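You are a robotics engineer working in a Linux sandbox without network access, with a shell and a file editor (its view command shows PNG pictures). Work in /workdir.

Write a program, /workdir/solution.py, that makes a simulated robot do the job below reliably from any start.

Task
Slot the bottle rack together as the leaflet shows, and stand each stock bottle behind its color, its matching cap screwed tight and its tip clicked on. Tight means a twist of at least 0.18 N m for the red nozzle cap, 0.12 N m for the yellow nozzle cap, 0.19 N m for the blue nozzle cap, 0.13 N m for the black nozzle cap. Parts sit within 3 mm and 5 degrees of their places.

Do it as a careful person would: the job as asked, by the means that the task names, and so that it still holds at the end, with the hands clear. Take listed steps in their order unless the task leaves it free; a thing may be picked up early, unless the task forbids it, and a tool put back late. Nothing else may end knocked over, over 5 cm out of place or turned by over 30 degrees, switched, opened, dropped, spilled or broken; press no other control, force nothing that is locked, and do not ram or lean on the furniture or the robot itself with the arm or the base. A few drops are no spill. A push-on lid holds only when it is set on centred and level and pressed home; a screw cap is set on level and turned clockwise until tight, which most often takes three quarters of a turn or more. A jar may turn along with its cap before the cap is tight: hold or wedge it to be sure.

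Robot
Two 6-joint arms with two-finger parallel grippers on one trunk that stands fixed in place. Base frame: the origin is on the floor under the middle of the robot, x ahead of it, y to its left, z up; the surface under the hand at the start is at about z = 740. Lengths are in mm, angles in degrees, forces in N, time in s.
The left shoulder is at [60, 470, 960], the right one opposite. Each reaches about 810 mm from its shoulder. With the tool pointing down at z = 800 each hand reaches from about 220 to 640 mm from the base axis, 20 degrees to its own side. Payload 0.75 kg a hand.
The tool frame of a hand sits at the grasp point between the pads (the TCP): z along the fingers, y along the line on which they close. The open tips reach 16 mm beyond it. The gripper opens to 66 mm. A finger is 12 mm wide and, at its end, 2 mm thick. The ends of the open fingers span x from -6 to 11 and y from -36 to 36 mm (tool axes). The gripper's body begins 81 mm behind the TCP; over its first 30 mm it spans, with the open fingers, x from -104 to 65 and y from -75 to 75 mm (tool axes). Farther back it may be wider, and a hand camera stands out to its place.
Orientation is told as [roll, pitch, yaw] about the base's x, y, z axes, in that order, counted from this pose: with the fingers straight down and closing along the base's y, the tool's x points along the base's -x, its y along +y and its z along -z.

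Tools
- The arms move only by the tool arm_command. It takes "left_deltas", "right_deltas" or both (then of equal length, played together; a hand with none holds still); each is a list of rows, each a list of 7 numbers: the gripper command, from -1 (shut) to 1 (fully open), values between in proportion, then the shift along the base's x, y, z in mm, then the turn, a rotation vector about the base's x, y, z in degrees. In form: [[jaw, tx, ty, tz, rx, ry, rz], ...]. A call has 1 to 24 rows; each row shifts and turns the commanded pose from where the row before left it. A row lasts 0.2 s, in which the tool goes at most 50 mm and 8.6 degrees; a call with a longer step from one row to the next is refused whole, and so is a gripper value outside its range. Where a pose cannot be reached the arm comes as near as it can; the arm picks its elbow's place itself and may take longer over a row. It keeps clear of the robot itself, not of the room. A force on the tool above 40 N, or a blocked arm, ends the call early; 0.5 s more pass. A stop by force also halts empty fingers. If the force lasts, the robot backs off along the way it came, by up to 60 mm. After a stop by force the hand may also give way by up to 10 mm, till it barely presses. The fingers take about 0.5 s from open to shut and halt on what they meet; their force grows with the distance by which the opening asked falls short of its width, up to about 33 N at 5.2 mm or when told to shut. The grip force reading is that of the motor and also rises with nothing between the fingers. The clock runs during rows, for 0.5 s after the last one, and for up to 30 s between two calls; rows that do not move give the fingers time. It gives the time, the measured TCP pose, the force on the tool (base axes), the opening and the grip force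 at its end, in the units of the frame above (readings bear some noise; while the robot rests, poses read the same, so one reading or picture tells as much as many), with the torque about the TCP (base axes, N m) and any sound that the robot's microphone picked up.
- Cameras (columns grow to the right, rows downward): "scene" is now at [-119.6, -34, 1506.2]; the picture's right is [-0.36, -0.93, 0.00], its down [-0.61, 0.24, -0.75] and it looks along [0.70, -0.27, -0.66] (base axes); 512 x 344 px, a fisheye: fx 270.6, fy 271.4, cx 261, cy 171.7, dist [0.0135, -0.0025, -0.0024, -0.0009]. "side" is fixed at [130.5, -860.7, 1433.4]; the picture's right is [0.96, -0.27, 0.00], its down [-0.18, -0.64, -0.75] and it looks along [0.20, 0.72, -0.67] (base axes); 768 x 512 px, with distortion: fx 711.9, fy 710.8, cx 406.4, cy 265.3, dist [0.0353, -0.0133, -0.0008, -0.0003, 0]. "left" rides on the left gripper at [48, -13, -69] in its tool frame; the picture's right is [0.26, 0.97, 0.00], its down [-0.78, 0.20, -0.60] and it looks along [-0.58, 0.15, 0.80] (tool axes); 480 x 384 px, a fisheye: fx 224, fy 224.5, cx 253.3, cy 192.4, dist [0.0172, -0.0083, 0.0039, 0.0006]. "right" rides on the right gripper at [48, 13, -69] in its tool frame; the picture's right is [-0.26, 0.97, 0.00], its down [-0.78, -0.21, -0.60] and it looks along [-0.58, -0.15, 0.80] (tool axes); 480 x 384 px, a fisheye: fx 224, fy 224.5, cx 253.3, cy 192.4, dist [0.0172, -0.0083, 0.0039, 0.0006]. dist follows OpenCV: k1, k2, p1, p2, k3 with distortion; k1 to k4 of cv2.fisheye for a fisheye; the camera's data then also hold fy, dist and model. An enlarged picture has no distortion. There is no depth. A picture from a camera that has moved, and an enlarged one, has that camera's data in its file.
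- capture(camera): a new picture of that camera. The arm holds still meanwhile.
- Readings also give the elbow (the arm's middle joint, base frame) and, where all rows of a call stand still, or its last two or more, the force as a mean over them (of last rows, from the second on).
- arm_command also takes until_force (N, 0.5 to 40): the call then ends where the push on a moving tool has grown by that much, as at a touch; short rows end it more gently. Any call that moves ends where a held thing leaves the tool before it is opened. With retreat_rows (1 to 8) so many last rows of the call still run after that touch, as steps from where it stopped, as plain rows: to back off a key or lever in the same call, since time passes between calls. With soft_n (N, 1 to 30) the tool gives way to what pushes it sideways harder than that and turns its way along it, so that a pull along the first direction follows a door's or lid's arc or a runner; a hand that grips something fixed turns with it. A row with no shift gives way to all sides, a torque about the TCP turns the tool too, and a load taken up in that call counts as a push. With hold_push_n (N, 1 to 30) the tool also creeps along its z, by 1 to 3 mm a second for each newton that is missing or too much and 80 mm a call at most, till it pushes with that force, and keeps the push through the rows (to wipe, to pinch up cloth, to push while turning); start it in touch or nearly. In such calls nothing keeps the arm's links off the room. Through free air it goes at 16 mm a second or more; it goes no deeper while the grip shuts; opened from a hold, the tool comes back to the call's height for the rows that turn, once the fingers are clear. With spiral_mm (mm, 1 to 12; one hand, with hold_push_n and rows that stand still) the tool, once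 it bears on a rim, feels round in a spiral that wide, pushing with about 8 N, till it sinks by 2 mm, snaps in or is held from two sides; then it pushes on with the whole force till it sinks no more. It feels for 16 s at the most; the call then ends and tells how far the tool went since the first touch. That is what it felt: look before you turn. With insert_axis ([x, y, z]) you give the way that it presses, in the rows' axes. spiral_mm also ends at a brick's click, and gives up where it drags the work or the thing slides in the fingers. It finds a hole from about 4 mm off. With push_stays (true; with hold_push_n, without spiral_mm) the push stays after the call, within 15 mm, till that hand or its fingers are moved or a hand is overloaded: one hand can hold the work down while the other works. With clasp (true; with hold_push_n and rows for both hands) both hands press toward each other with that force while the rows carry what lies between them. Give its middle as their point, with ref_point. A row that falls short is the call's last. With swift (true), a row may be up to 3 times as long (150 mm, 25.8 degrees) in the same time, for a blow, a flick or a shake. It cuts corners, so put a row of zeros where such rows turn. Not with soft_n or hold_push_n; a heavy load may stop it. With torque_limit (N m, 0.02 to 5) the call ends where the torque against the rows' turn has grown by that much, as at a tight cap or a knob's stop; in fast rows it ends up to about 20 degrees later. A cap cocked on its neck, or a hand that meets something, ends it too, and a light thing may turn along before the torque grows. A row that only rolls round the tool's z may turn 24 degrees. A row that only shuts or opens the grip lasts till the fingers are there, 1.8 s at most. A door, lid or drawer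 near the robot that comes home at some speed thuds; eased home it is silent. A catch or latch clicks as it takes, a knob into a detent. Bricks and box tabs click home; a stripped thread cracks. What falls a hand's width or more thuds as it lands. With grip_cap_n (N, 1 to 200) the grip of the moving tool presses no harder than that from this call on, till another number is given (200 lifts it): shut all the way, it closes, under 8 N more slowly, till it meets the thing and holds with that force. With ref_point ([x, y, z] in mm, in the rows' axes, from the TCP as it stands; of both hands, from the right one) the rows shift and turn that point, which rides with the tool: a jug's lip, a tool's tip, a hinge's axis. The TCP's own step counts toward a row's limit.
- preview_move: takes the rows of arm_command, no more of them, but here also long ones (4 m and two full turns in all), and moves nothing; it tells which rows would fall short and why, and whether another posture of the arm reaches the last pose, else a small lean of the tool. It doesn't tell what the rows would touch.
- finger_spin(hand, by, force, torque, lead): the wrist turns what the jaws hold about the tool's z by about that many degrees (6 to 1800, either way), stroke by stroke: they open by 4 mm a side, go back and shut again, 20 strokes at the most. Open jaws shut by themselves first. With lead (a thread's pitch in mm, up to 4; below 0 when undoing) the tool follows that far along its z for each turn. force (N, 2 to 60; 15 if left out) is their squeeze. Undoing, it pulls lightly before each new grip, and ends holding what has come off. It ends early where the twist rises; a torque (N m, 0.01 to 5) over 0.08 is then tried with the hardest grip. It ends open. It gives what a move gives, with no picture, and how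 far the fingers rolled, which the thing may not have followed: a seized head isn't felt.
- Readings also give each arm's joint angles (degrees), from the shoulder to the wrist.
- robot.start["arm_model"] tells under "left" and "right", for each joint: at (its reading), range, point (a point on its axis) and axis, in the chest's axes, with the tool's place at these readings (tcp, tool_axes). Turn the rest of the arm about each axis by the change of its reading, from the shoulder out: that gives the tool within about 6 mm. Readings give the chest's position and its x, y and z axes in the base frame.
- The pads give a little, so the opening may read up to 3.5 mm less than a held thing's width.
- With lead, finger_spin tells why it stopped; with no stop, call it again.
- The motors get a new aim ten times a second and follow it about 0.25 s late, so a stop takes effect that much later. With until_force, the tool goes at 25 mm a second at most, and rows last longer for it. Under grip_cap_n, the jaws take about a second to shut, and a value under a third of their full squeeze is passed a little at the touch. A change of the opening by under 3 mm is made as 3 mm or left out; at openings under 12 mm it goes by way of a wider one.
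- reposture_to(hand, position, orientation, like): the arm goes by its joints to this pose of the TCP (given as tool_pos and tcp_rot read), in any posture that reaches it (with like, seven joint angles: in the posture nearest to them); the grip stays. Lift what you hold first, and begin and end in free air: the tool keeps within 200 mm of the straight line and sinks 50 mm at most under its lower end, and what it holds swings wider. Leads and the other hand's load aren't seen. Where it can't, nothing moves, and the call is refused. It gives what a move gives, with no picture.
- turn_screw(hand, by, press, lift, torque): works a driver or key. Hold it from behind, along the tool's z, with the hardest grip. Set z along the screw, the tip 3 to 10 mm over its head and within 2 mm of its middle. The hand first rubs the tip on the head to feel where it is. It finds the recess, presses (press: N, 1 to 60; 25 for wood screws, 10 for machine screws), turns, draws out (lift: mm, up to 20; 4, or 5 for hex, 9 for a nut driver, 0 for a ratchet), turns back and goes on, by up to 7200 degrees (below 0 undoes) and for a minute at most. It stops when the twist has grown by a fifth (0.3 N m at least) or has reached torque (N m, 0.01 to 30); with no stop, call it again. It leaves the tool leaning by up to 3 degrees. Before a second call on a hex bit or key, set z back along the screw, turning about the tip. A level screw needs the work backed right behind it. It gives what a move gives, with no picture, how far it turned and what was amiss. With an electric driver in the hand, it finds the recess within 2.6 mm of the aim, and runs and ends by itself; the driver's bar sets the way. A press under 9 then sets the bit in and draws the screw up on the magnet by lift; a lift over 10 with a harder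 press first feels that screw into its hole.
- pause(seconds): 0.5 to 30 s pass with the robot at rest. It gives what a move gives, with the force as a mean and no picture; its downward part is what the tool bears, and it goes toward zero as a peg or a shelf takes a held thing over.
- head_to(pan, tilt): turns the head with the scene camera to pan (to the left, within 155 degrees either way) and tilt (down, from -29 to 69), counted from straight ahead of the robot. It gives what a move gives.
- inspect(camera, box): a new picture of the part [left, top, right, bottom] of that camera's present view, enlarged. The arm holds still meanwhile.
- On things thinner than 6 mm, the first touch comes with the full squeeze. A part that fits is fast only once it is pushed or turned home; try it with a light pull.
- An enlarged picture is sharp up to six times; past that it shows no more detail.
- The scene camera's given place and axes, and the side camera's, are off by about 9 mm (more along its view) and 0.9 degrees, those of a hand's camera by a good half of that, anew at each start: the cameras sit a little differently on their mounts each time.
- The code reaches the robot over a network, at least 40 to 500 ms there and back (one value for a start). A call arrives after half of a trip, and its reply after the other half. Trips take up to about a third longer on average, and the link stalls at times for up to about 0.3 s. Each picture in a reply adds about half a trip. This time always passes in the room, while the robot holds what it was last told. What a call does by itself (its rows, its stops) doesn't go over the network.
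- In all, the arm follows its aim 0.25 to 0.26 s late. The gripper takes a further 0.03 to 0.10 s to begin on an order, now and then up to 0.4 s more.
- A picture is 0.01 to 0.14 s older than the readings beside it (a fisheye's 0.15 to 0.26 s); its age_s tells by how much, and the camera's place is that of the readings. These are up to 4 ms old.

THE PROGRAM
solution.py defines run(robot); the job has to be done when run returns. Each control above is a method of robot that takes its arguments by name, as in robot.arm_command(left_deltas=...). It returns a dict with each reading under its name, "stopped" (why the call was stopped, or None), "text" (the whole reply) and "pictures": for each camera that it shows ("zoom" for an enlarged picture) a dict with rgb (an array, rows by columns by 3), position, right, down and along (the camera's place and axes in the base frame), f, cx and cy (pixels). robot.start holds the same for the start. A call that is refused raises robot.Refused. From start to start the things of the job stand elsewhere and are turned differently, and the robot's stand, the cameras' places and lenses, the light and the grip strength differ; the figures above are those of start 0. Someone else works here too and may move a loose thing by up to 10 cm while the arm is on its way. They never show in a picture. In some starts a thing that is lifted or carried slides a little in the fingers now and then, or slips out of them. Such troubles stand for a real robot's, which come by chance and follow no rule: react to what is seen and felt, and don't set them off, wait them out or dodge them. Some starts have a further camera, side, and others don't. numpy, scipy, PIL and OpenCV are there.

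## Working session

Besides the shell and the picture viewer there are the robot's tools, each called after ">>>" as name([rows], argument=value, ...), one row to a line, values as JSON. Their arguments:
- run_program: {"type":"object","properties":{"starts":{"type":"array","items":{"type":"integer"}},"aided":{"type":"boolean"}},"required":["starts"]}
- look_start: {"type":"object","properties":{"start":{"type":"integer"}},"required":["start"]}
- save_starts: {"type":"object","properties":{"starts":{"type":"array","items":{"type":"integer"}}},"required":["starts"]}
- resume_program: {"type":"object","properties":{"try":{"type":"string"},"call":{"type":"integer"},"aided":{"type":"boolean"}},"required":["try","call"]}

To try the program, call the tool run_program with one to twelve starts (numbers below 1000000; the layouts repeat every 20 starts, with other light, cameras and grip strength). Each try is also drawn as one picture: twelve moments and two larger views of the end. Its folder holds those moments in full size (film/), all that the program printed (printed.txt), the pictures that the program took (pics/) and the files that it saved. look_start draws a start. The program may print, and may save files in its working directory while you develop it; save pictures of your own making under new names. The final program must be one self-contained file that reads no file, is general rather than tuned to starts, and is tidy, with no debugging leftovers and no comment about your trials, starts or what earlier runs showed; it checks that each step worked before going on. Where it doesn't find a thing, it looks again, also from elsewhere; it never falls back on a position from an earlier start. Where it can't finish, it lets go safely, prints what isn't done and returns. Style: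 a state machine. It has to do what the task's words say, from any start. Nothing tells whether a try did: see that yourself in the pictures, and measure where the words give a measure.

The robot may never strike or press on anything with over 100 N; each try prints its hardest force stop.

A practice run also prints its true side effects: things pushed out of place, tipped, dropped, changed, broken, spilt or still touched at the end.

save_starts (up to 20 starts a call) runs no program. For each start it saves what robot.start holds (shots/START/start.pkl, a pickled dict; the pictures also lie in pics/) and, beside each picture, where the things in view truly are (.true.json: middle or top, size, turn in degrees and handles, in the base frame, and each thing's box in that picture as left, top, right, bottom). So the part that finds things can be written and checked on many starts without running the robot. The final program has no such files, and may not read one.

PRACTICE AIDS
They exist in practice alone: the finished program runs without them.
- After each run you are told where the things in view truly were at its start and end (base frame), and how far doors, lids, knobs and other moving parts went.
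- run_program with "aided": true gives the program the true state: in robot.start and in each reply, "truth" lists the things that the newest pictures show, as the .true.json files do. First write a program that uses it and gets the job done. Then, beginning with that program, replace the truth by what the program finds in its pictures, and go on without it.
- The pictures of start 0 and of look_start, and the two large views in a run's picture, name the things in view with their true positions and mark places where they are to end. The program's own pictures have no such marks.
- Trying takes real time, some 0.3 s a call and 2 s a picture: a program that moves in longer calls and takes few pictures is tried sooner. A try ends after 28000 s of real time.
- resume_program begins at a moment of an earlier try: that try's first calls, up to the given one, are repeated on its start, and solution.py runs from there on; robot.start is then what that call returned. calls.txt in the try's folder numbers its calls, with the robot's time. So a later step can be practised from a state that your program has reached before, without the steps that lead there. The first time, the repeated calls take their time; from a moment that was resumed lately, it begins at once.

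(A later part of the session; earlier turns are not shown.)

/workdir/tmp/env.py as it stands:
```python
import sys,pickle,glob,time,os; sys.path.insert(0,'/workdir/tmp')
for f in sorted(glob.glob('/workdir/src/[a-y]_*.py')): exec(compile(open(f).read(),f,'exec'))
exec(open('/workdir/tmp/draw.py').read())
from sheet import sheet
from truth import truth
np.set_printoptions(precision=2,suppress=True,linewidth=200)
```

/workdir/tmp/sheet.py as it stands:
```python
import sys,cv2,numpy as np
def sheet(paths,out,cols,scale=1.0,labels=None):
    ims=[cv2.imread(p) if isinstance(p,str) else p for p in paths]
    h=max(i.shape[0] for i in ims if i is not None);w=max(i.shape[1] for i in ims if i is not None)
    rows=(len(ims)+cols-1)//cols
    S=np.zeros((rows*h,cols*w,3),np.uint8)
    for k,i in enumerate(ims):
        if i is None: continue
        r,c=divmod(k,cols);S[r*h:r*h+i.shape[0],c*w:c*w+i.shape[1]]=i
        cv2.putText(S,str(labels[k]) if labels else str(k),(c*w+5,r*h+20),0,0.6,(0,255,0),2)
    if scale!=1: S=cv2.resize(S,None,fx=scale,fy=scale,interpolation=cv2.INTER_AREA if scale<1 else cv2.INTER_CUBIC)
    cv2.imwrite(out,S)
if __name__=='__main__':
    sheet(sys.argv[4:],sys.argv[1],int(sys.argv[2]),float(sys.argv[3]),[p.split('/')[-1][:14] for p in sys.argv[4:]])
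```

```bash
cd /workdir; cat src/i_job.py; cat exp/dev.py; cat exp/x2.py; cat exp/x3.py
```

```text
# ---------------------------------------------------------------- the job

State = enum.Enum("State", "SURVEY CHOOSE FIND EXAMINE SHIFT_RACK TAKE FIT CHECK SCREW INSPECT RECOVER FINISH DONE")
Step = collections.namedtuple("Step", "title parts host seat")
MOST_TRIES, MOST_TROUBLES = 7, 30


class Job:
    """The state machine. Each state is a method that returns the next state."""

    def __init__(self, robot):
        self.link, self.scene = Link(robot), Scene()
        self.hands, self.head = Hands(self.link, self.scene), Head(self.link)
        self.planner = self.hands.planner
        self.step = self.part = self.arm = self.trouble = None
        self.doubtful = set(self.scene.tips.values())
        self.tries, self.troubles, self.rack_moves = collections.Counter(), 0, 0

    def run(self, state=State.SURVEY):
        while state is not State.DONE:
            checkpoint(self, state)  # dev
            try:
                state = getattr(self, state.name.lower())()
            except Trouble as trouble:
                print(f"Trouble: {trouble}")
                self.trouble, self.troubles = trouble, self.troubles + 1
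                state = State.DONE if state is State.FINISH else State.RECOVER if self.troubles < MOST_TROUBLES else State.FINISH

    def open_steps(self):
        """What is still to do, in the leaflet's order; the cells far from the right arm come first."""
        scene, base = self.scene, self.scene.base
        colours = sorted(COLORS, key=lambda c: -np.linalg.norm(apply(base.T, (CELLS[c], 0, 0)) - self.hands.right.chain.shoulder))
        taken = [thing.seat[0, 3] for thing in scene.dividers if thing.fast]
        spare = [thing for thing in scene.dividers if not thing.fast]
        steps = [Step(f"slot in divider {k}", spare, base, pose((x, 0, GROOVE_FLOOR), rot_z(90)))
                 for k, x in enumerate(STATIONS, 1) if x not in taken]
        steps += [Step("slot in the rail", [scene.rail], base, pose((0, -HALF_SPAN, FLOOR_TOP)))] * (not scene.rail.fast)
        steps += [Step(f"stand the {c} bottle in the rack", [scene.bottles[c]], base, pose((CELLS[c], 0, FLOOR_TOP)))
                  for c in colours if not scene.bottles[c].fast]
        steps += [Step(f"set the {c} cap on", [scene.caps[c]], scene.bottles[c], pose((0, 0, LOOSE_CAP)))
                  for c in colours if scene.caps[c].host is None]
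        steps += [Step(f"screw the {c} cap tight", [scene.caps[c]], scene.bottles[c], None) for c in colours if not scene.caps[c].fast]
        return steps + [Step(f"click the {c} tip on", [scene.tips[c]], scene.caps[c], pose((0, 0, TIP_SEAT)))
                        for c in colours if not scene.tips[c].fast]

    def survey(self):
        """Finds the parts from the head, and calibrates head and arms against them."""
        scene, head = self.scene, self.head
        for arm in self.hands.arms:
            arm.repost(self.hands.parking(arm))
        view = head.panorama(*HEAD_SPAN)
        for thing in 2 * [scene.base, scene.rail, *scene.bottles.values()]:
            if not thing.known:
                scene.spot(view, view.T, [thing], HEAD_SPAN, (0, 0), 0.5 if thing.round else 0.35, rests=slice(1))
        if not scene.base.known:
            raise Trouble("the rack's base is not to be seen")
        scene.table = Table(view, view.T, scene.known)
        scene.spot(view, view.T, scene.dividers, *self.region([scene.rail], 300), 0.4, rests=slice(1))
        scene.table = Table(view, view.T, scene.known)
        for cap in scene.caps.values():
            scene.spot(view, view.T, [cap], *self.region(scene.bottles.values(), 280), 0.5, rests=slice(1))
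        marks = scene.known
        survey = Survey([head, *self.hands.arms], marks)
        survey.absorb(head, view, marks)
        for arm, near in ((self.hands.right, scene.caps.values()), (self.hands.left, scene.dividers)):
            self.calibrate(survey, arm, marks, [thing for thing in near if thing.known] or [scene.base])
        for thing in marks:
            thing.rest(thing.own)
        scene.table = Table(view, head.camera(view), marks)
        for tip in scene.tips.values():
            scene.spot(view, head.camera(view), [tip], *self.region(scene.caps.values(), 170), 0.48)
        return State.CHOOSE

    @staticmethod
    def region(things, reach):
        centres = [thing.middle for thing in things if thing.known]
        return (centres, reach) if centres else (HEAD_SPAN, (0, 0))

    def calibrate(self, survey, arm, marks, near):
        """Shows the arm's camera the things from several sides."""
        seated, good = False, 0
        sides = [(0, 0, 0), (-110, 0, 0), (0, 25, 60), (0, 25, -60), (100, 0, 0)]
        views = [(near, side) for side in sides] + [([self.scene.base], side) for side in sides]
        for k, (things, side) in enumerate(views):
            T = self.planner.vantage(arm, np.mean([thing.middle for thing in things], 0), 130, *side)
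            if T is None or (good >= 6 and k > len(sides)):
                continue
            self.hands.travel(arm, T)
            view = arm.picture()
            seated = seated or survey.seat_camera(arm, view)
            good += bool(survey.absorb(arm, view, marks, 380))
            note("calibrate", arm.name, k, seated, good, arm.error.round(1), np.sqrt(np.diag(survey.P))[survey.blocks[arm]][:6].round(2))  # dev
        if good < 3:
            raise Trouble(f"the {arm.name} hand's camera could not be calibrated")

    def choose(self):
        scene = self.scene
        if not scene.base.known:
            self.part = scene.base
            return State.FIND
        steps = self.open_steps()
        if not steps:
            return State.INSPECT
        self.step = steps[0]
        if self.rack_moves < 4 and not scene.rail.fast and self.rack_cost() > self.planner.rack_places(*self.hands.arms)[0][0] + 22:
            return State.SHIFT_RACK
        self.tries[self.step.title] += 1
        if self.tries[self.step.title] > MOST_TRIES:
            return State.FINISH
        place = self.step.host.T[:3, 3] if self.step.seat is None else (self.step.host.T @ self.step.seat)[:3, 3]
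        self.part = min(self.step.parts, key=lambda part: np.linalg.norm(part.middle - place) if part.known else math.inf)
        if not self.part.known:
            return State.FIND
        return State.SCREW if self.step.seat is None else State.EXAMINE if self.part in self.doubtful else State.TAKE

    def examine(self):
        self.hands.examine(self.part)
        self.doubtful.discard(self.part)
        return State.CHOOSE if self.part is self.scene.base else State.TAKE

    def rack_cost(self):
        T = self.scene.base.T
        return float(self.planner.rack_costs(T[0, 3:], T[1, 3:], vec(heading(T[:3, 0])), *self.hands.arms)[0])

    def shift_rack(self):
        """Moves the base to where both arms can work on it."""
        base, options = self.scene.base, []
        for cost, goal in self.planner.rack_places(*self.hands.arms):
            if options and cost > min(option[0] for option in options):
                break
            plan = self.planner.grasp(base, [goal], self.hands.arms)
            if plan and self.planner.sweep(base.T, goal):
                options.append((cost + 0.3 * plan.cost + 0.06 * abs(wrap(heading(goal[:3, 0]) - heading(base.T[:3, 0]))), plan))
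        self.rack_moves += 1
        if options:
            plan = min(options, key=lambda option: option[0])[1]
            self.arm, self.part = plan.arm, base
            note("rack", plan.arm.name, plan.goal[:3, 3], heading(plan.goal[:3, 0]), plan.cost, min(o[0] for o in options), self.rack_cost())  # dev
            way = self.planner.sweep(base.T, plan.goal)
            if self.hands.take(base, plan):
                self.hands.carry_base(plan.arm, way)
        return State.CHOOSE

    def take(self):
        plan = self.planner.grasp(self.part, [self.step.host.T @ self.step.seat], self.hands.arms)
        if plan is None:
            raise Trouble(f"there is no way to take the {self.part.name} to its place")
        self.arm = plan.arm
        note("plan", self.part.name, plan.arm.name, round(plan.cost, 1), plan.arm.solve(self.part.T @ plan.spin @ inv(plan.grip)).round(), plan.arm.solve(plan.goal @ inv(plan.grip)).round(), round(angle_between(plan.grip[:3, 2], -UP)))  # dev
        return State.FIT if self.hands.take(self.part, plan) else State.CHOOSE

    def fit(self):
        hands, arm, (_, _, host, seat) = self.hands, self.arm, self.step
        if self.part.kind == "bottle":
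            hands.stand_in(arm, seat)
        elif self.part.kind == "cap":
            hands.cap(arm, host, seat)
        elif self.part.kind == "tip":
            hands.click_on(arm, host, seat)
        else:
            hands.slot_in(arm, seat)
        return State.CHECK

    def check(self):
        """Looks whether the part just left really sits in its place."""
        part, seat = self.part, self.step.seat
        self.scene.confirm(self.arm, part)
        miss, tilt = part.seat[:3, 3] - seat[:3, 3], angle_between(part.seat[:3, 2], UP)
        note("check", part.name, miss.round(1), round(tilt, 1))  # dev
        if np.abs(miss).max() > {"divider": 2.0, "rail": 2.0}.get(part.kind, 4.0) or tilt > (8 if part.round else 3):
            part.rest(part.T)
            raise Trouble(f"the {part.name} does not sit in its place")
        part.fast = part.kind != "cap"
        part.seat = pose(part.seat[:3, 3] * (1, 1, 0) + seat[:3, 3] * UP) if part.kind == "bottle" else seat
        return State.CHOOSE

    def screw(self):
        self.arm = self.hands.left
        self.hands.screw(self.arm, self.part)
        self.part.fast = True
        return State.CHOOSE

    def find(self):
        """Looks for the missing part near where it was, then from the head, then all over the table."""
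        part, scene = self.part, self.scene
        around = [] if part.last_seen is None else [(part.last_seen, spin) for spin in (0, 90, -90)]
        grid = [(vec(x, y, 0), 0) for y in (-330, -130, 70, 270, 470) for x in (290, 480)]
        grid.sort(key=lambda item: np.linalg.norm(item[0] - np.mean([t.middle for t in scene.known if t.kind == part.kind] or [scene.base.last_seen * UP if not scene.base.known else scene.base.middle], 0)))
        for centre, spin in around + [(None, 0)] + grid:
            if centre is None:
                for arm in self.hands.arms:
                    self.hands.park(arm)
                view = self.head.panorama(*HEAD_SPAN)
                scene.spot(view, self.head.camera(view), [part], HEAD_SPAN, (0, 0), 0.6)
            else:
                centre = vec(centre[0], centre[1], MAT_TOP)
                arm = self.hands.nearest(centre)
                T = self.planner.vantage(arm, centre, 190, spin)
                if T is not None:
                    arm.jaw = 1.0
                    self.hands.travel(arm, T)
                    view = arm.picture()
                    scene.spot(view, arm.camera(view), [part], [centre], 190, 0.55, [arm.fingers()])
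            if part.known:
                return State.EXAMINE
        print(f"The {part.name} is nowhere to be found.")
        return State.FINISH

    def recover(self):
        """Gets the hand clear and the picture of things right after a trouble."""
        if self.scene.table is None:
            return State.SURVEY if self.troubles < 3 else State.FINISH
        if isinstance(self.trouble, Lost):
            self.trouble.thing.lineage[0 if self.trouble.thing is not self.part else -1].forget()
        for arm in self.hands.arms:
            if arm.held and arm.read("opening") < 2:
                arm.held.last_seen, arm.held = arm.load[:3, 3], None
            if arm is self.arm:
                if not arm.held:
                    arm.set_opening(max(arm.read("opening") + 10, 24))
                higher = self.planner.raised(arm, arm.q, min(arm.tool()[2, 3] + 70, 980))
                arm.move(arm.tool(higher), pace=12)
                arm.repost(arm.tool())
            if arm.held:
                self.tries[self.step.title] += 1
                return State.FIT if self.tries[self.step.title] <= MOST_TRIES and self.step.host.known and arm.held.kind != "base" else State.FINISH
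        return State.CHOOSE

    def inspect(self):
        return State.FINISH

    def finish(self):
        for step in self.open_steps() if self.scene.base.known else [Step("anything", None, None, None)]:
            print(f"Not done: {step.title}")
        for arm in self.hands.arms:
            if not arm.held and self.scene.table is not None:
                self.hands.park(arm)
        return State.DONE


def run(robot):
    return develop(robot)  # dev
    Job(robot).run()


import pickle, time, io, base64, zlib, traceback
np.set_printoptions(precision=2, suppress=True, linewidth=220)
DEV = dict(calls=0, n=0, clock=0, log=None, resume=None, stop=None, sounds=[])
def note(*a):
    if DEV['log'] is None: DEV['log'] = open('log.txt', 'w')
    print('[%d %.0f]' % (DEV['calls'], DEV['clock']), *a, file=DEV['log'], flush=True)
def heard(link, control, reply):
    DEV['calls'] += 1; DEV['clock'] = reply.get('clock', DEV['clock'])
    DEV['truth'] = reply.get('truth') or DEV.get('truth')
    extra = {k: v for k, v in reply.items() if not k.startswith(('left', 'right', 'chest', 'head', 'clock', 'text', 'pictures', 'truth')) and v}
    if extra: note('   REPLY', control, extra)
    lines = [l for l in reply.get('text', '').split('\n') if any(w in l.lower() for w in ('click', 'thud', 'crack', 'sound', 'heard', 'short'))]
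    if lines: note('   TEXT', lines)
def dev_overlay(view, camera, bodies, k=2):
    im = cv2.resize(view.rgb[:, :, ::-1], None, fx=k, fy=k, interpolation=cv2.INTER_CUBIC)
    for i, b in enumerate(bodies):
        if b.spread is None: continue
        e = visible_edges(view, camera, bodies, i)
        if not len(e['local']): continue
        uv = view.project(apply(inv(camera) @ b.T, e['local']))
        sc, pl = edge_evidence(view, uv, e, 3); ok = ((sc > 0.1) & (abs(pl) < 1.5)).any(1)
        for (u, v), o in zip((uv + .5) * k - .5, ok): cv2.circle(im, (int(round(u)), int(round(v))), 1, (0, 255, 0) if o else (255, 0, 255), -1)
    return im
def seen(scene, arm, view, camera, expected, bodies, chain, free, fits):
    s = ' | '.join('%s %.2f/%d %s' % (t.name, b.agreement, b.seen, deviation(expected @ inv(camera) @ b.T, t.T).round(1)) for t, b in zip(chain, free))
    if arm.held: s += ' | HELD %.2f/%d %s' % (free[-1].agreement, free[-1].seen, deviation(arm.eye() @ inv(camera) @ free[-1].T, arm.grip).round(1))
    note('  look', s, [round(matched(f[2])) for f in fits])
    cv2.imwrite('o%04d.jpg' % DEV['calls'], dev_overlay(view, camera, bodies), [cv2.IMWRITE_JPEG_QUALITY, 85])
def plain(job):
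    T = job.scene.things; ix = lambda t: None if t is None else T.index(t)
    things = [dict(own=t.own, resting=t.resting, host=ix(t.host), seat=t.seat, last_seen=t.last_seen, fast=t.fast) for t in T]
    arms = [dict({k: v for k, v in a.__dict__.items() if k not in ('link', 'chain', 'held')}, held=ix(a.held)) for a in job.hands.arms]
    tb = job.scene.table
    return dict(things=things, arms=arms, head=(job.head.error, job.head.cast), table=tb and (np.packbits(tb.bare), tb.bare.shape, tb.far), part=ix(job.part),
                arm=job.arm and job.arm.name, step=job.step and (job.step.title, [ix(p) for p in job.step.parts], ix(job.step.host), job.step.seat),
                rack_moves=job.rack_moves, doubtful=[ix(t) for t in job.doubtful], calls=DEV['calls'], start=DEV['start'])
def restore(job, d):
    T = job.scene.things; th = lambda i: None if i is None else T[i]
    for t, s in zip(T, d['things']):
        t.__dict__.update(s); t.host = th(s['host'])
        if t.host: t.host.riders.append(t)
    for a, s in zip(job.hands.arms, d['arms']): a.__dict__.update(s); a.held = th(s['held'])
    job.head.error, job.head.cast = d['head']
    if d['table']:
        tb = job.scene.table = Table.__new__(Table); bits, shape, tb.far = d['table']
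        tb.bare = np.unpackbits(bits)[:shape[0] * shape[1]].reshape(shape) > 0
        tb.space = tb.CELL * (cv2.distanceTransform(np.pad(tb.bare, 1).astype(np.uint8), cv2.DIST_L2, 5)[1:-1, 1:-1] - 0.5)
    job.part = th(d['part']); job.arm = d['arm'] and getattr(job.hands, d['arm']); job.rack_moves = d['rack_moves']; job.doubtful = {T[i] for i in d['doubtful']}
    if d['step']: job.step = Step(d['step'][0], [T[i] for i in d['step'][1]], th(d['step'][2]), d['step'][3])
    DEV['calls'] = d['calls']
class Enough(Exception): pass
def checkpoint(job, state):
    note('STATE', state.name, job.step.title if job.step and state.name != 'CHOOSE' else '', job.trouble if state.name == 'RECOVER' else '')
    if state.name != 'RECOVER': pickle.dump((state.name, plain(job)), open('state_%04d.pkl' % DEV['calls'], 'wb'))
    if DEV['stop'] and DEV['stop'](job, state): raise Enough
def slim(start):
    out = {k: v for k, v in start.items() if k not in ('truth', 'pictures', 'text')}
    out['pictures'] = {k: dict(p, rgb=p['rgb'][::8, ::8].copy()) for k, p in start['pictures'].items() if k != 'side'}
    return out
def develop(robot):
    state = State.SURVEY
    if DEV['resume']:
        class Proxy:
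            def __getattr__(s, k): return getattr(robot, k)
        here = np.r_[robot.start['left_tool_pos'], robot.start['right_tool_pos']]
        name, d = pickle.loads(zlib.decompress(base64.b64decode(DEV['resume'])))
        p = Proxy(); p.start = DEV['start'] = d['start']; job = Job(p); job.link.reading = robot.start; restore(job, d); state = State[name]
    else:
        DEV['start'] = slim(robot.start); job = Job(robot)
    try: experiment(job, state) if 'experiment' in globals() else job.run(state)
    except Enough: pass
    except Exception: note(traceback.format_exc()); print(traceback.format_exc()[-600:])
    note('END')
def truths(*words):
    t = DEV.get('truth') or []
    t = t.get('things', t) if isinstance(t, dict) else t
    return [(x['name'][:14], x.get('centre'), x.get('yaw'), x.get('tilt')) for x in t if any(w in x['name'] for w in words) and 'tip' not in x['name']]
def experiment(job, state):
    hands, scene, planner = job.hands, job.scene, job.planner
    arm, holder = hands.left, hands.right
    clockwise = arm.chain.side * np.eye(6)[5]
    for colour, limit in (('blue', 1.2), ('yellow', 0.45)):
        cap = scene.caps[colour]; bottle = cap.host; seat = bottle.seat
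        side = planner.side_grip(holder, shifted(bottle.T, UP * LIFT))
        note('SIDE', None if side is None else holder.solve(side).round())
        if side is None: continue
        offset = inv(pose(bottle.T[:3, 3] + UP * LIFT)) @ side
        hold = lambda back: pose(bottle.T[:3, 3]) @ offset @ pose((0, 0, -back))
        holder.jaw = jaw_for(55)
        planner.travel(holder, shifted(side, -STAND_OFF * side[:3, 2]))
        scene.look(holder, bottle)
        bearing = heading(cap.T[:3, 3] - arm.chain.shoulder)
        tool = lambda height, yaw: pose(cap.T[:3, 3] + UP * (FINGER_END + 1 + height), tool_rotation(bearing + yaw))
        arm.jaw = jaw_for(44)
        planner.travel(arm, tool(48, 100))
        scene.look(arm, cap, shift=4)
        arm.move(tool(16, 100), pace=12)
        scene.look(arm, cap, shift=1)
        note('TRUTH', truths(colour, 'rack base'))
        arm.move(tool(0, 100), pace=6)
        arm.settle(tool(0, 100), 0.5, PAD * (0, 0, 1))
        hands.shut(arm, cap, 32.4)
        T0 = arm.tool()
        arm.move(shifted(T0, UP * LIFT), pace=7)
        bottle.put(shifted(bottle.T, (arm.tool() - T0)[:3, 3]))
        note('lifted', (arm.tool() - T0)[:3, 3])
        scene.look(holder, bottle, shift=4)
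        note('TRUTH', truths(colour, 'rack base'))
        holder.move(hold(35), pace=10)
        scene.look(holder, bottle, shift=1.5)
        holder.move(hold(0), pace=6)
        holder.settle(hold(0), 0.8, PAD)
        scene.look(holder, bottle, shift=1.5)
        T1 = arm.tool()
        hands.shut(holder, bottle, 46.8)
        note('pinched', deviation(arm.tool(), T1), arm.read('force'), holder.read('force'))
        if colour == 'blue':
            job.link.call('inspect', camera='scene', box=[190, 120, 360, 250])
        holder.picture(); note('TRUTH', truths(colour, 'rack base'))
        q = arm.q
        for k, angle in enumerate(range(0, 200, 4)):
            arm.send([q + arm.sag + angle * clockwise] * 3)
            note('  turn', angle, round((arm.q - q) @ clockwise, 1), arm.read('ft_torque')[2], holder.read('ft_torque')[2], deviation(arm.tool(), T1)[:3].round(1), arm.read('opening'), holder.read('opening'))
            if k % 4 == 3:
                holder.picture(); note('TRUTH', truths(colour))
            if abs(arm.read('ft_torque')[2]) > limit: break
        arm.relax()
        holder.picture(); note('TRUTH', truths(colour))
        holder.set_opening(55)
        holder.move(hold(STAND_OFF), pace=10)
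        arm.move(shifted(arm.tool(), (T0 - arm.tool())[:3, 3] - 2 * UP), pace=5)
        note('lowered', (arm.tool() - T0)[:3, 3])
        bottle.seat = seat
        arm.relax()
        arm.set_opening(44)
        arm.move(shifted(arm.tool(), UP * 45), pace=8)
        scene.look(arm, cap)
        note('TRUTH', truths(colour, 'rack base'))
        hands.park(arm)
def experiment(job, state):
    hands, scene, planner = job.hands, job.scene, job.planner
    arm, holder = hands.left, hands.right
    P = vec(380, 120, 960)
    planner.travel(arm, pose(P, tool_rotation(-45)))
    out = []
    for k, yaw in enumerate((0, -90, 90)):
        arm.move(pose(P, tool_rotation(yaw)))
        arm.set_opening(32)
        if k == 0:
            R = tool_rotation(90, 55)
            cam = pose(R=R) @ holder.eye()
            T = pose(P + (0, 0, 110) - 260 * vec(0, 1, 0) - cam[:3, 3], R)
            for lean in (-55,):
                R = tool_rotation(-90, lean); cam = pose(R=R) @ holder.eye()
                T = pose(P + (0, 0, 110) - 260 * vec(0, 1, 0) - cam[:3, 3], R)
            R = tool_rotation(90, 52); cam = pose(R=R) @ holder.eye()
            T = pose(P + (0, 0, 110) - 260 * vec(0, 1, 0) - cam[:3, 3], R)
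            note(holder.solve(T), cam[:3, 2])
            planner.travel(holder, T)
        v = holder.picture()
        out.append((v.rgb, v.focal, v.centre, v.dist, inv(holder.camera(v)) @ arm.tool()))
    pickle.dump(out, open('hand.pkl', 'wb'))
```

View /workdir/start0/pics/000_side.png

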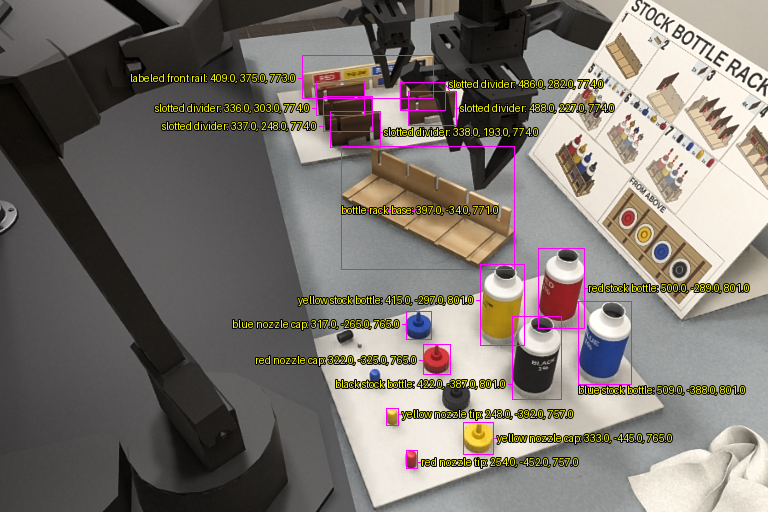

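```bash
cd /workdir; ls runs/017_start121 | grep -v '^o\|^state' ; sed -n 100,104p runs/017_start121/calls.txt | cut -c1-300; grep -n "STATE" runs/017_start121/log.txt | awk '{print $1,$2,$4,$5,$6,$7,$8,$9}' | sed 's/^[0-9]*://' | awk 'NR%6==1' | head -20; cat tmp/st.py tmp/sub.py; wc -l tmp/mock.py
```

```text
calls.txt
film
film.png
log.txt
pics
printed.txt
solution.py
100 183.7 s arm_command
101 184.8 s arm_command
102 186.2 s arm_command
103 187.5 s arm_command
104 187.6 s capture
[0 0] SURVEY     
[103 188] CHECK slot in divider 1 
[141 236] TAKE slot in divider 3 
[275 414] CHECK slot in divider 4 
[320 470] TAKE slot in the rail 
[342 511] FIT slot in the rail 
[410 603] CHOOSE     
[456 663] FIT stand the blue bottle in
[496 718] CHOOSE     
[538 780] FIT set the yellow cap on
[594 850] CHOOSE     
[704 1018] CHOOSE     
[964 1406] CHOOSE     
[992 1449] RECOVER click the red tip on
[1018 1489] CHOOSE     
[1041 1524] FIND click the red tip on
[1080 1581] TAKE click the red tip on
[1118 1631] EXAMINE click the yellow tip on
[1145 1671] CHOOSE     
[1181 1717] EXAMINE click the yellow tip on
exec(open('/workdir/tmp/env.py').read())
exec(open('/workdir/exp/dev.py').read())
def note(*a): print(*a)
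def seen(*a): pass
def load_state(path):
    name,d=pickle.load(open(path,'rb'))
    class P: start=d['start']; Refused=KeyError
    job=Job(P); restore(job,d); return job
def picture_of(run,n,cam):
    import json
    f=[g for g in glob.glob('/workdir/runs/%s/pics/*_%s.json'%(run,cam)) if int(os.path.basename(g).split('_')[0])==n][0]
    d=json.load(open(f)); d['rgb']=cv2.imread(f[:-4]+'png')[:,:,::-1]; return d
def run_pictures(run):
    """call number -> picture"""
    import json
    calls=[l.split() for l in open('/workdir/runs/%s/calls.txt'%run)]
    shots=[int(c[0]) for c in calls if c[3] in('capture','inspect')]
    files=sorted([g for g in glob.glob('/workdir/runs/%s/pics/*.json'%run) if not os.path.basename(g).startswith('000') and 'true' not in g],key=lambda g:int(os.path.basename(g).split('_')[0]))
    return dict(zip(shots[-len(files):],files))
def read_picture(f):
    import json
    d=json.load(open(f)); d['rgb']=cv2.imread(f[:-4]+'png')[:,:,::-1]; return d
def place_arm(job,arm,view,opening=66):
    T=view.T@inv(arm.mount); q=arm.chain.solve(T)
    job.link.reading=dict(job.link.reading); r=job.link.reading
    r[arm.name+'_tool_pos']=T[:3,3]; r[arm.name+'_tcp_rot']=pose_angles(T); r[arm.name+'_joint angles']=np.insert(q,2,0); r[arm.name+'_opening']=opening
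def sub(p,*pairs):
    p='/workdir/'+p; s=open(p).read()
    for a,b in zip(pairs[::2],pairs[1::2]):
        assert a in s,(p,a); s=s.replace(a,b)
    open(p,'w').write(s)
def between(p,a,b,new):
    p='/workdir/'+p; s=open(p).read(); i=s.index(a); j=s.index(b,i) if b else len(s); open(p,'w').write(s[:i]+new+s[j:])
40 tmp/mock.py
```

```bash
cd /workdir; grep -n "" runs/017_start121/log.txt | sed -n '/TAKE slot in divider 2/,/TAKE slot in divider 3/p' | cut -c1-190 | sed 's/^[0-9]*://' | head -70
```

```text
[104 188] STATE TAKE slot in divider 2 
[104 188] plan divider left 5.7 [ 27.  18. 122.   2.  41.  21.] [47. 52. 57.  2. 71. -0.] 0
[106 193]   look divider 0.96/93 [-0.3  0.3 -0.3 -0.2  0.  -0.1] [52, 34]
[108 195]   look divider 0.98/123 [-0.  -0.3  0.9  0.   0.2  0.1] [71, 47]
[110 198]   shut divider 5.0 23.9
[112 201] STATE FIT slot in divider 2 
[114 204]   look base 0.95/656 [-0.1  0.3 -0.2  0.1 -0.  -0. ] | HELD 0.97/93 [ 0.8 -0.2 -1.7 -0.3  1.1 -0.3] [412]
[115 206]   go 60.0 {'along': -3, 'across': 1.5, 'roll': 6} [-6.5  2.1 55.8  5.8  0.8 -0. ] [6.8, -6.7, -1.9]
[116 206]   look base 0.93/665 [ 0.   0.1 -0.3  0.1 -0.  -0. ] | HELD 0.95/97 [ 0.1  0.  -0.5 -0.2  0.1  0. ] [407]
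[119 210]   go 49.5 {'along': -3, 'across': np.float64(1.5), 'roll': 6} [-2.4 -0.3 50.4  5.8 -0.1 -0.1] [1.1, -0.9, 2.4]
[120 212]   go 46.9 {'along': -3, 'across': np.float64(1.5), 'roll': 6} [-3.1  0.2 46.4  5.9 -0.1 -0.2] [2.8, -2.7, 3.6]
[121 213]   go 45.4 {'along': -3} [-3.7  0.1 45.9  0.1 -0.2 -0.3] [-9.8, 8.7, 0.9]
[122 215]   go 35.3 {'along': -2.5, 'pitch': -5.0} [-2.9 -0.4 33.5  0.1 -4.7  0.1] [7.7, -9.1, -1.1]
[123 215]   look base 0.93/538 [-0.  -0.2 -0.1  0.2 -0.1  0.1] | HELD 0.93/95 [-0.  -0.  -0.4 -0.1 -0.  -0. ] [336]
[124 216]   go 30.3 {'along': -2.5, 'pitch': -5.0} [-3.1  0.2 29.7 -0.1 -4.8  0.1] [-5.5, 5.6, 4.7]
[125 218]   go 23.8 {'along': np.float64(-2.5), 'pitch': -5.0} [-1.1 -0.1 23.8 -0.1 -5.2  0.1] [0.1, -0.3, 2.9]
[126 220]   go 20.3 {'along': np.float64(-2.5), 'pitch': -5.0} [-0.6 -0.1 22.8 -0.1 -5.2  0.1] [-0.5, 1.0, 5.2]
[127 221]   go 21.8 {} [ 0.3  0.1 20.   0.   0.1  0.2] [-9.3, 10.3, 0.4]
[128 221]   look base 0.89/489 [ 0.7 -0.3 -0.2  0.1 -0.  -0.3] | HELD 0.96/95 [ 0.   0.   0.1 -0.  -0.1  0. ] [291]
[129 223]   go 6.0 {} [ 0.2 -0.5  6.4  0.1  0.2 -0.1] [-0.5, -0.1, 3.5]
[130 225]   go -3.5 {'yaw': 0} [ 1.8 -0.3  3.1  0.1 -0.2 -0.1] [2.6, -3.4, 11.0]
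[131 226]   go -3.5 {'yaw': 0} [ 1.8 -0.3  3.1  0.1 -0.2 -0.1] [2.1, -2.4, 11.9]
[132 227]   go -3.5 {'yaw': 2} [ 1.9  0.   3.1 -0.  -0.3  1.5] [1.2, -0.6, 2.2]
[133 228]   go -3.5 {'yaw': -2} [ 2.1 -0.9  3.1 -0.3 -0.  -1.7] [-11.6, 9.8, 6.8]
[134 229]   go -3.5 {'yaw': 3} [ 2.3  0.3  3.2  0.1 -0.6  2.1] [9.0, -8.8, 1.7]
[135 230]   go -3.5 {'yaw': -3} [ 2.5 -1.   3.1 -0.1 -0.6 -2.2] [-10.6, 10.5, 6.4]
[136 231]   go -3.5 {'yaw': 0} [ 2.5 -0.5  3.2  0.  -0.5 -0.2] [4.4, -3.3, 0.8]
[140 236] STATE CHECK slot in divider 2 
[141 236]   look base 0.96/586 [ 0.9 -0.7 -0.3  0.   0.  -0.3] | divider 0.98/88 [ 0.6 -0.6  0.9  0.5 -0.2 -0.1] [381]
[141 236] check divider [ 0.2 -0.5  1.2] 0.5
[141 236] STATE CHOOSE  
[141 236] STATE TAKE slot in divider 3 
```

```bash
cd /workdir; for s in 112 126 129 133 135; do echo == $s; grep -h "RECOVER" runs/017_start$s/log.txt | cut -c1-150 | head -5; done; grep -B12 -m1 "RECOVER" runs/017_start135/log.txt | cut -c1-230
```

```text
== 112
[335 532] STATE RECOVER slot in the rail the rail is not where it was
[407 643] STATE RECOVER slot in the rail the rail does not sit in its place
[412 654] STATE RECOVER slot in the rail the rail is not where it was
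== 126
[292 406] STATE RECOVER slot in the rail the rail is not where it was
[304 434] STATE RECOVER slot in the rail the rail is not where it was
[421 586] STATE RECOVER slot in the rail the notches of the rail do not meet
[536 721] STATE RECOVER slot in the rail the notches of the rail do not meet
[640 841] STATE RECOVER slot in the rail the notches of the rail do not meet
== 129
[166 296] STATE RECOVER slot in divider 1 the notches of the divider do not meet
[378 586] STATE RECOVER slot in the rail the rail is not where it was
[507 765] STATE RECOVER slot in the rail the notches of the rail do not meet
[626 914] STATE RECOVER slot in the rail the notches of the rail do not meet
[628 917] STATE RECOVER slot in the rail the rail can't be brought to its place as it is held
== 133
[43 121] STATE RECOVER slot in divider 1 the left arm can't get to [413.  37. 810.]
== 135
[296 512] STATE RECOVER slot in the rail the rail is not where it was
[580 983] STATE RECOVER set the black cap on the black bottle is not where it was
[285 494]   go -3.5 {'yaw': 2} [ 1.6 -0.5  2.8 -0.2 -0.4  1.3] [-2.7, 8.3, 11.6]
[286 496]   go -3.5 {'yaw': -2} [ 1.7 -1.1  2.7 -0.3 -0.2 -1.4] [-7.7, 13.7, 11.7]
[287 497]   go -3.5 {'yaw': 3} [ 3.1  0.1  3.2 -0.1 -0.5  2.3] [2.2, -2.6, 1.2]
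[288 498]   go -3.5 {'yaw': -3} [ 3.5 -1.2  3.  -0.6 -0.6 -2.2] [-7.3, 10.1, 8.9]
[289 499]   go -3.5 {'yaw': 0} [ 3.5 -0.4  3.  -0.2 -0.6 -0.1] [3.2, -5.6, 2.1]
[293 505] STATE CHECK slot in divider 5 
[294 505]   look base 0.88/503 [ 0.4 -1.6 -0.5  0.1  0.1  0.6] | divider 0.95/81 [ 0.8 -2.2  0.7  0.9 -0.1  0.3] [284]
[294 505] check divider [-0.1 -0.5  1.1] 0.8
[294 505] STATE CHOOSE  
[294 505] STATE TAKE slot in the rail 
[294 505] plan rail left 2.7 [-20.  20. 120.   2.  40. -17.] [  54.   34.   91.    2.   54. -104.] 0
[296 512]   look rail 0.40/267 [ 0.1  0.3 -0.3 -0.2  0.1  0. ] [1, 5]
[296 512] STATE RECOVER slot in the rail the rail is not where it was
```

```bash
cd /workdir; grep -B14 "^\[580 983\] STATE RECOVER" runs/017_start135/log.txt | cut -c1-250; ls runs/017_start135/o05[67]* runs/017_start135/o0580*; python tmp/sheet.py /tmp/v.png 2 0.6 runs/017_start135/o0580.jpg runs/017_start135/o0296.jpg
```

```text
[562 954]   go -2.5 {} [ 1.  -1.   0.3  0.1 -0.2 -0.4] [0.8, 0.3, 5.9]
[566 960] STATE CHECK set the blue cap on 
[567 960]   look base 0.71/220 [ 0.2  0.2  0.2  0.1 -0.  -0. ] | blue bottle 0.56/39 [ 1.1 -0.1  0.2  0.1  0.2 -0. ] | blue cap 0.89/83 [ 1.4 -0.4  0.2 -0.4 -0.1 -0. ] [115, 112]
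[567 960] check blue cap [0.1 0.1 0. ] 0.6
[567 960] STATE CHOOSE  
[567 960] STATE TAKE set the black cap on 
[567 960] plan black cap right 4.1 [ 46.  28. 111.   1.  39.   0.] [66. 51. 45.  1. 82. -2.] 0
[569 966]   look black cap 0.80/66 [-0.  -0.3 -0.4  0.1  0.1 -0. ] [27]
[571 968]   look black cap 0.95/93 [-0.1  0.1 -0.5  0.1 -0.   0. ] [51]
[574 973]   shut black cap 31.3 33.0
[576 976] STATE FIT set the black cap on 
[578 980]   look base 0.80/206 [-0.9 -0.1 -0.   0.1  0.3  0.1] | black bottle 0.62/34 [-0.4 -0.5  0.4  0.   0.4  0.1] | HELD 0.85/95 [-0.4 -0.2 -0.7 -0.3  0.2  0. ] [133, 131]
[579 983]   go 12.0 {} [-3.  -1.4  6.9 -0.2  1.2 -0.1] [-3.4, -7.1, 3.4]
[580 983]   look base 0.80/192 [ 0.2 -0.3 -0.2 -0.   0.4  0.1] | black bottle 0.50/38 [ 0.7 -0.2  0.4 -0.3  0.4  0.1] | HELD 0.89/92 [-0.   0.   0.  -0.1  0.2 -0. ] [126, 124]
[580 983] STATE RECOVER set the black cap on the black bottle is not where it was
runs/017_start135/o0560.jpg
runs/017_start135/o0567.jpg
runs/017_start135/o0569.jpg
runs/017_start135/o0571.jpg
runs/017_start135/o0578.jpg
runs/017_start135/o0580.jpg
```

View /tmp/v.png

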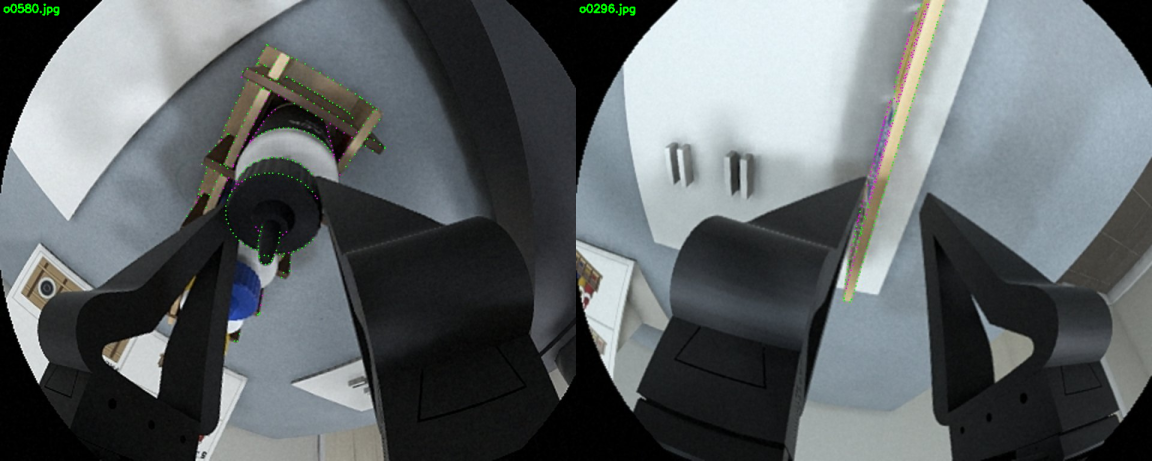

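```bash
cd /workdir; for d in runs/016_* runs/017_*; do echo "$d: $(grep -c STATE $d/log.txt) states; $(grep RECOVER $d/log.txt | sed 's/.*RECOVER//' | cut -c1-70 | sort | uniq -c | sort -rn | head -3 | tr '\n' ';')"; done 2>/dev/null | cut -c1-260; python - <<'E'
import re,glob
for f in sorted(glob.glob('/workdir/runs/01[67]_*/log.txt')):
    for l in open(f):
        if ' look ' in l:
            for m in re.finditer(r'([a-zA-Z ]+) ([\d.]+)/(\d+) \[([^\]]*)\]',l):
                d=[float(x) for x in m.group(4).split()]
                if max(map(abs,d[:3]))>5 and float(m.group(2))>0.55: print(f[14:26],l[:10],m.group(0))
E
```

```text
runs/016_start100:  states; 
runs/016_start102:  states; 
runs/016_start103:  states; 
runs/016_start105:  states; 
runs/016_start108:  states; 
runs/016_start110:  states; 
runs/016_start112:  states; 
runs/016_start114:  states; 
runs/016_start117:  states; 
runs/016_start119:  states; 
runs/017_start112: 39 states;       2  slot in the rail the rail is not where it was;      1  slot in the rail the rail does not sit in its place;
runs/017_start121: 131 states;       7  click the yellow tip on the yellow tip is not where it was;      5  click the red tip on the red tip is not where it was;      1  slot in the rail the rail is not where it was;
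runs/017_start126: 46 states;       5  slot in the rail the notches of the rail do not meet;      2  slot in the rail the rail is not where it was;
runs/017_start129: 45 states;       4  slot in the rail the rail can't be brought to its place as it is held;      2  slot in the rail the notches of the rail do not meet;      1  slot in the rail the rail is not where it was;
runs/017_start133: 5 states;       1  slot in divider 1 the left arm can't get to [413.  37. 810.];
runs/017_start135: 69 states;       1  slot in the rail the rail is not where it was;      1  set the black cap on the black bottle is not where it was;
017_start126 [302 432]     look rail 0.62/221 [-9.3  1.6  0.7  1.3  0.1  0.1]
017_start126 [425 590]     look base 0.83/256 [ 7.4  5.9 -0.4  0.7  0.4 -0.6]
017_start129 [464 707]     look base 0.77/223 [-8.3  0.8  0.1 -0.2  0.1 -0.1]
017_start129 [494 746]     look base 0.81/233 [-11.1  -0.5  -0.3  -0.2  -0.1  -0.4]
017_start135 [306 537]     look rail 0.67/209 [18.1  1.8 -0.5 -0.3 -0.2  0. ]
```

```bash
cd /workdir; sed -n '/STATE FIT slot in the rail/,/RECOVER/p' runs/017_start126/log.txt | sed "s/np.float64//g; s/'//g" | cut -c1-150 | sed -n 1,52p
```

```text
[320 463] STATE FIT slot in the rail 
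[322 466]   look base 0.80/250 [ 1.1  0.1 -0.6  0.1  0.2  0.4] | HELD 0.75/114 [-0.1  0.1 -1.2  0.5 -0.1 -0. ] [139]
[323 468]   go 57.0 {along: -3, across: 1.5, roll: 6} [-4.   0.8 55.9  5.9  0.  -0.1] [6.2, -9.3, -3.9]
[324 468]   look base 0.76/218 [-0.9 -0.3 -0.8 -0.2 -0.1 -0.5] | HELD 0.75/113 [-0.4  0.2  0.1 -0.2 -0.4 -0. ] [119]
[327 472]   go 46.5 {along: -3, across: (1.5), roll: 6} [-2.6  1.8 49.   6.1 -0.  -0.1] [0.9, -0.2, 4.3]
[328 474]   go 45.5 {along: -3, across: (1.5), roll: 6} [-3.   1.4 48.2  6.1 -0.  -0.1] [0.0, -0.8, 5.4]
[329 475]   go 44.7 {along: -3, across: (0.0), roll: 6} [-3.4  0.3 46.3  6.1  0.2 -0.2] [7.8, -7.9, -2.4]
[330 476]   go 42.8 {along: -3, across: (-1.5), roll: 6} [-3.4 -0.2 45.5  6.4  0.3 -0.1] [7.2, -8.0, -2.3]
[331 477]   go 44.5 {along: -3} [-4.7 -0.6 45.9  0.1  0.3  0.1] [-6.8, 8.5, 0.7]
[332 479]   go 30.0 {along: -1.0, pitch: 0.0} [-2.4 -0.4 30.3 -0.2  0.1  0.2] [1.5, 0.0, 1.6]
[333 479]   look base 0.68/206 [-0.8  0.3  0.5 -0.3  0.1 -0.1] | HELD 0.82/110 [ 0.4 -0.1 -0.9 -0.2  0.8 -0.2] [105, 105]
[334 481]   go 25.0 {along: -1.0, pitch: 0.0} [-0.3 -0.5 22.1 -0.1 -0.2  0.1] [4.3, -2.5, 1.8]
[335 482]   go 18.5 {along: (-1.0), pitch: 0.0} [-0.7  0.4 21.2  0.1 -0.1  0.1] [0.1, 0.8, 7.2]
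[336 483]   go 17.7 {along: (-1.0), pitch: 0.0} [-0.7  0.5 21.2  0.2 -0.1  0.1] [0.4, -0.1, 8.8]
[337 485]   go 17.7 {along: (0.5), pitch: 0.0} [-0.7  0.5 21.2  0.2 -0.1  0.1] [5.0, -4.7, -0.1]
[338 486]   go 17.7 {along: (2.0), pitch: 0.0} [-0.6  0.5 21.2  0.2 -0.1  0.1] [6.5, -6.8, -0.6]
[339 487]   go 17.7 {along: (3.5), pitch: 0.0} [-0.3  0.6 21.1  0.2  0.   0.3] [8.8, -6.1, -1.0]
[340 488]   go 17.6 {along: (5.0), pitch: 0.0} [ 0.   0.2 21.2  0.3  0.   0.4] [8.0, -6.6, -1.0]
[341 489]   go 17.7 {along: (6.5), pitch: 0.0} [ 2.2  0.2 21.2  0.3  0.   0.4] [8.5, -6.7, -0.7]
[342 490]   go 17.7 {along: (8.0), pitch: 0.0} [ 4.   0.5 21.2  0.3  0.   0.3] [7.0, -3.9, -1.5]
[343 492]   go 17.7 {along: (9.5), pitch: 0.0} [ 4.8  0.5 21.2  0.1  0.   0.3] [7.5, -5.3, -1.3]
[344 493]   go 17.7 {along: (11.0), pitch: 0.0} [ 5.4  0.7 21.2  0.1  0.   0.3] [6.6, -5.3, -0.7]
[345 494]   go 17.7 {along: (12.5), pitch: 0.0} [ 7.2  0.6 21.1  0.1  0.   0.5] [8.2, -5.1, -1.4]
[346 495]   go 17.6 {along: (14.0), pitch: 0.0} [ 9.1  0.6 21.2  0.1  0.   0.5] [7.8, -6.7, -1.6]
[347 497]   go 30.0 {along: 1.0, pitch: 0.0} [ 1.4  0.1 29.4 -0.1 -0.1 -0. ] [0.0, -2.0, -4.9]
[348 497]   look base 0.64/210 [ 0.7  0.1  0.3 -0.3 -0.1  0.1] | HELD 0.80/110 [-0.  -0.1 -0.2 -0.   0.2 -0.1] [94, 93]
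[349 499]   go 25.0 {along: 1.0, pitch: 0.0} [ 2.1 -0.  25.8  0.1 -0.2  0. ] [1.5, -0.9, 2.1]
[350 500]   go 18.5 {along: (1.0), pitch: 0.0} [ 2.   0.3 21.5  0.2 -0.2 -0. ] [0.2, 0.3, 6.1]
[351 501]   go 18.0 {along: (1.0), pitch: 0.0} [ 2.   0.3 21.5  0.2 -0.2 -0. ] [-1.3, 3.7, 6.4]
[352 503]   go 18.0 {along: (-0.5), pitch: 0.0} [ 1.6  0.5 21.4 -0.  -0.2  0.1] [-6.0, 4.9, 5.5]
[353 504]   go 17.9 {along: (-2.0), pitch: 0.0} [ 1.3  0.6 21.4 -0.  -0.2 -0.1] [-9.0, 7.7, 5.9]
[354 505]   go 17.9 {along: (-3.5), pitch: 0.0} [ 1.1  0.7 21.4 -0.  -0.2 -0.1] [-8.7, 7.5, 5.2]
[355 506]   go 17.9 {along: (-5.0), pitch: 0.0} [ 0.8  0.6 21.4 -0.1 -0.2 -0.3] [-11.5, 10.2, 5.9]
[356 507]   go 17.9 {along: (-6.5), pitch: 0.0} [ 0.4  0.5 21.6 -0.2 -0.3 -0.4] [-12.6, 9.5, 6.8]
[357 508]   go 18.1 {along: (-8.0), pitch: 0.0} [ 0.   0.9 21.5 -0.2 -0.3 -0.5] [-12.3, 9.1, 6.5]
[358 510]   go 18.0 {along: (-9.5), pitch: 0.0} [-6.6  0.9 21.5  0.2 -0.1 -0.2] [-7.4, 6.0, 4.9]
[359 511]   go 18.0 {along: (-11.0), pitch: 0.0} [-6.8  0.9 21.5  0.  -0.2 -0.3] [-8.0, 5.9, 5.4]
[360 512]   go 18.0 {along: (-12.5), pitch: 0.0} [-7.   1.1 21.6  0.  -0.2 -0.4] [-11.4, 7.3, 5.2]
[361 513]   go 18.1 {along: (-14.0), pitch: 0.0} [-7.3  1.  21.7 -0.1 -0.3 -0.5] [-11.2, 9.6, 5.5]
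[362 515]   go 30.0 {along: -1.0, pitch: 0.0} [-1.  -0.2 29.7  0.  -0.  -0. ] [8.7, -8.9, -4.3]
[363 515]   look base 0.61/210 [ 0.2 -0.1  0.4 -0.2 -0.2 -0.1] | HELD 0.81/109 [ 0.1 -0.  -0.2 -0.   0.2 -0.1] [89, 90]
[364 517]   go 25.0 {along: -1.0, pitch: 0.0} [ 0.  -0.  26.1  0.  -0.3  0.2] [0.9, -0.2, 2.5]
[365 519]   go 18.5 {along: (-1.0), pitch: 0.0} [-0.5  0.7 21.5  0.1 -0.3  0.1] [1.0, 0.5, 6.7]
[366 520]   go 18.0 {along: (-1.0), pitch: 0.0} [-0.7  0.8 21.3  0.2 -0.2  0.1] [2.6, -2.4, 8.9]
[367 521]   go 17.8 {along: (0.5), pitch: 0.0} [-0.6  0.9 21.4  0.4 -0.1  0.2] [3.8, -4.2, -1.3]
[368 522]   go 17.9 {along: (2.0), pitch: 0.0} [-0.7  0.9 21.3  0.4  0.1  0.3] [7.1, -6.7, -0.3]
[369 523]   go 17.8 {along: (3.5), pitch: 0.0} [-0.4  0.9 21.4  0.4  0.1  0.3] [6.8, -5.8, -0.3]
[370 524]   go 17.9 {along: (5.0), pitch: 0.0} [-0.   0.6 21.2  0.5  0.2  0.4] [8.2, -6.6, -1.0]
[371 526]   go 17.7 {along: (6.5), pitch: 0.0} [ 0.2  0.7 21.1  0.5  0.3  0.5] [7.2, -5.8, -0.6]
[372 527]   go 17.6 {along: (8.0), pitch: 0.0} [ 2.4  0.8 21.2  0.4  0.3  0.4] [7.7, -5.6, -1.7]
[373 528]   go 17.7 {along: (9.5), pitch: 0.0} [ 2.8  0.9 21.2  0.5  0.3  0.5] [8.0, -6.0, -0.3]
[374 529]   go 17.7 {along: (11.0), pitch: 0.0} [ 4.7  0.8 21.1  0.5  0.4  0.6] [5.6, -3.2, -1.0]
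```

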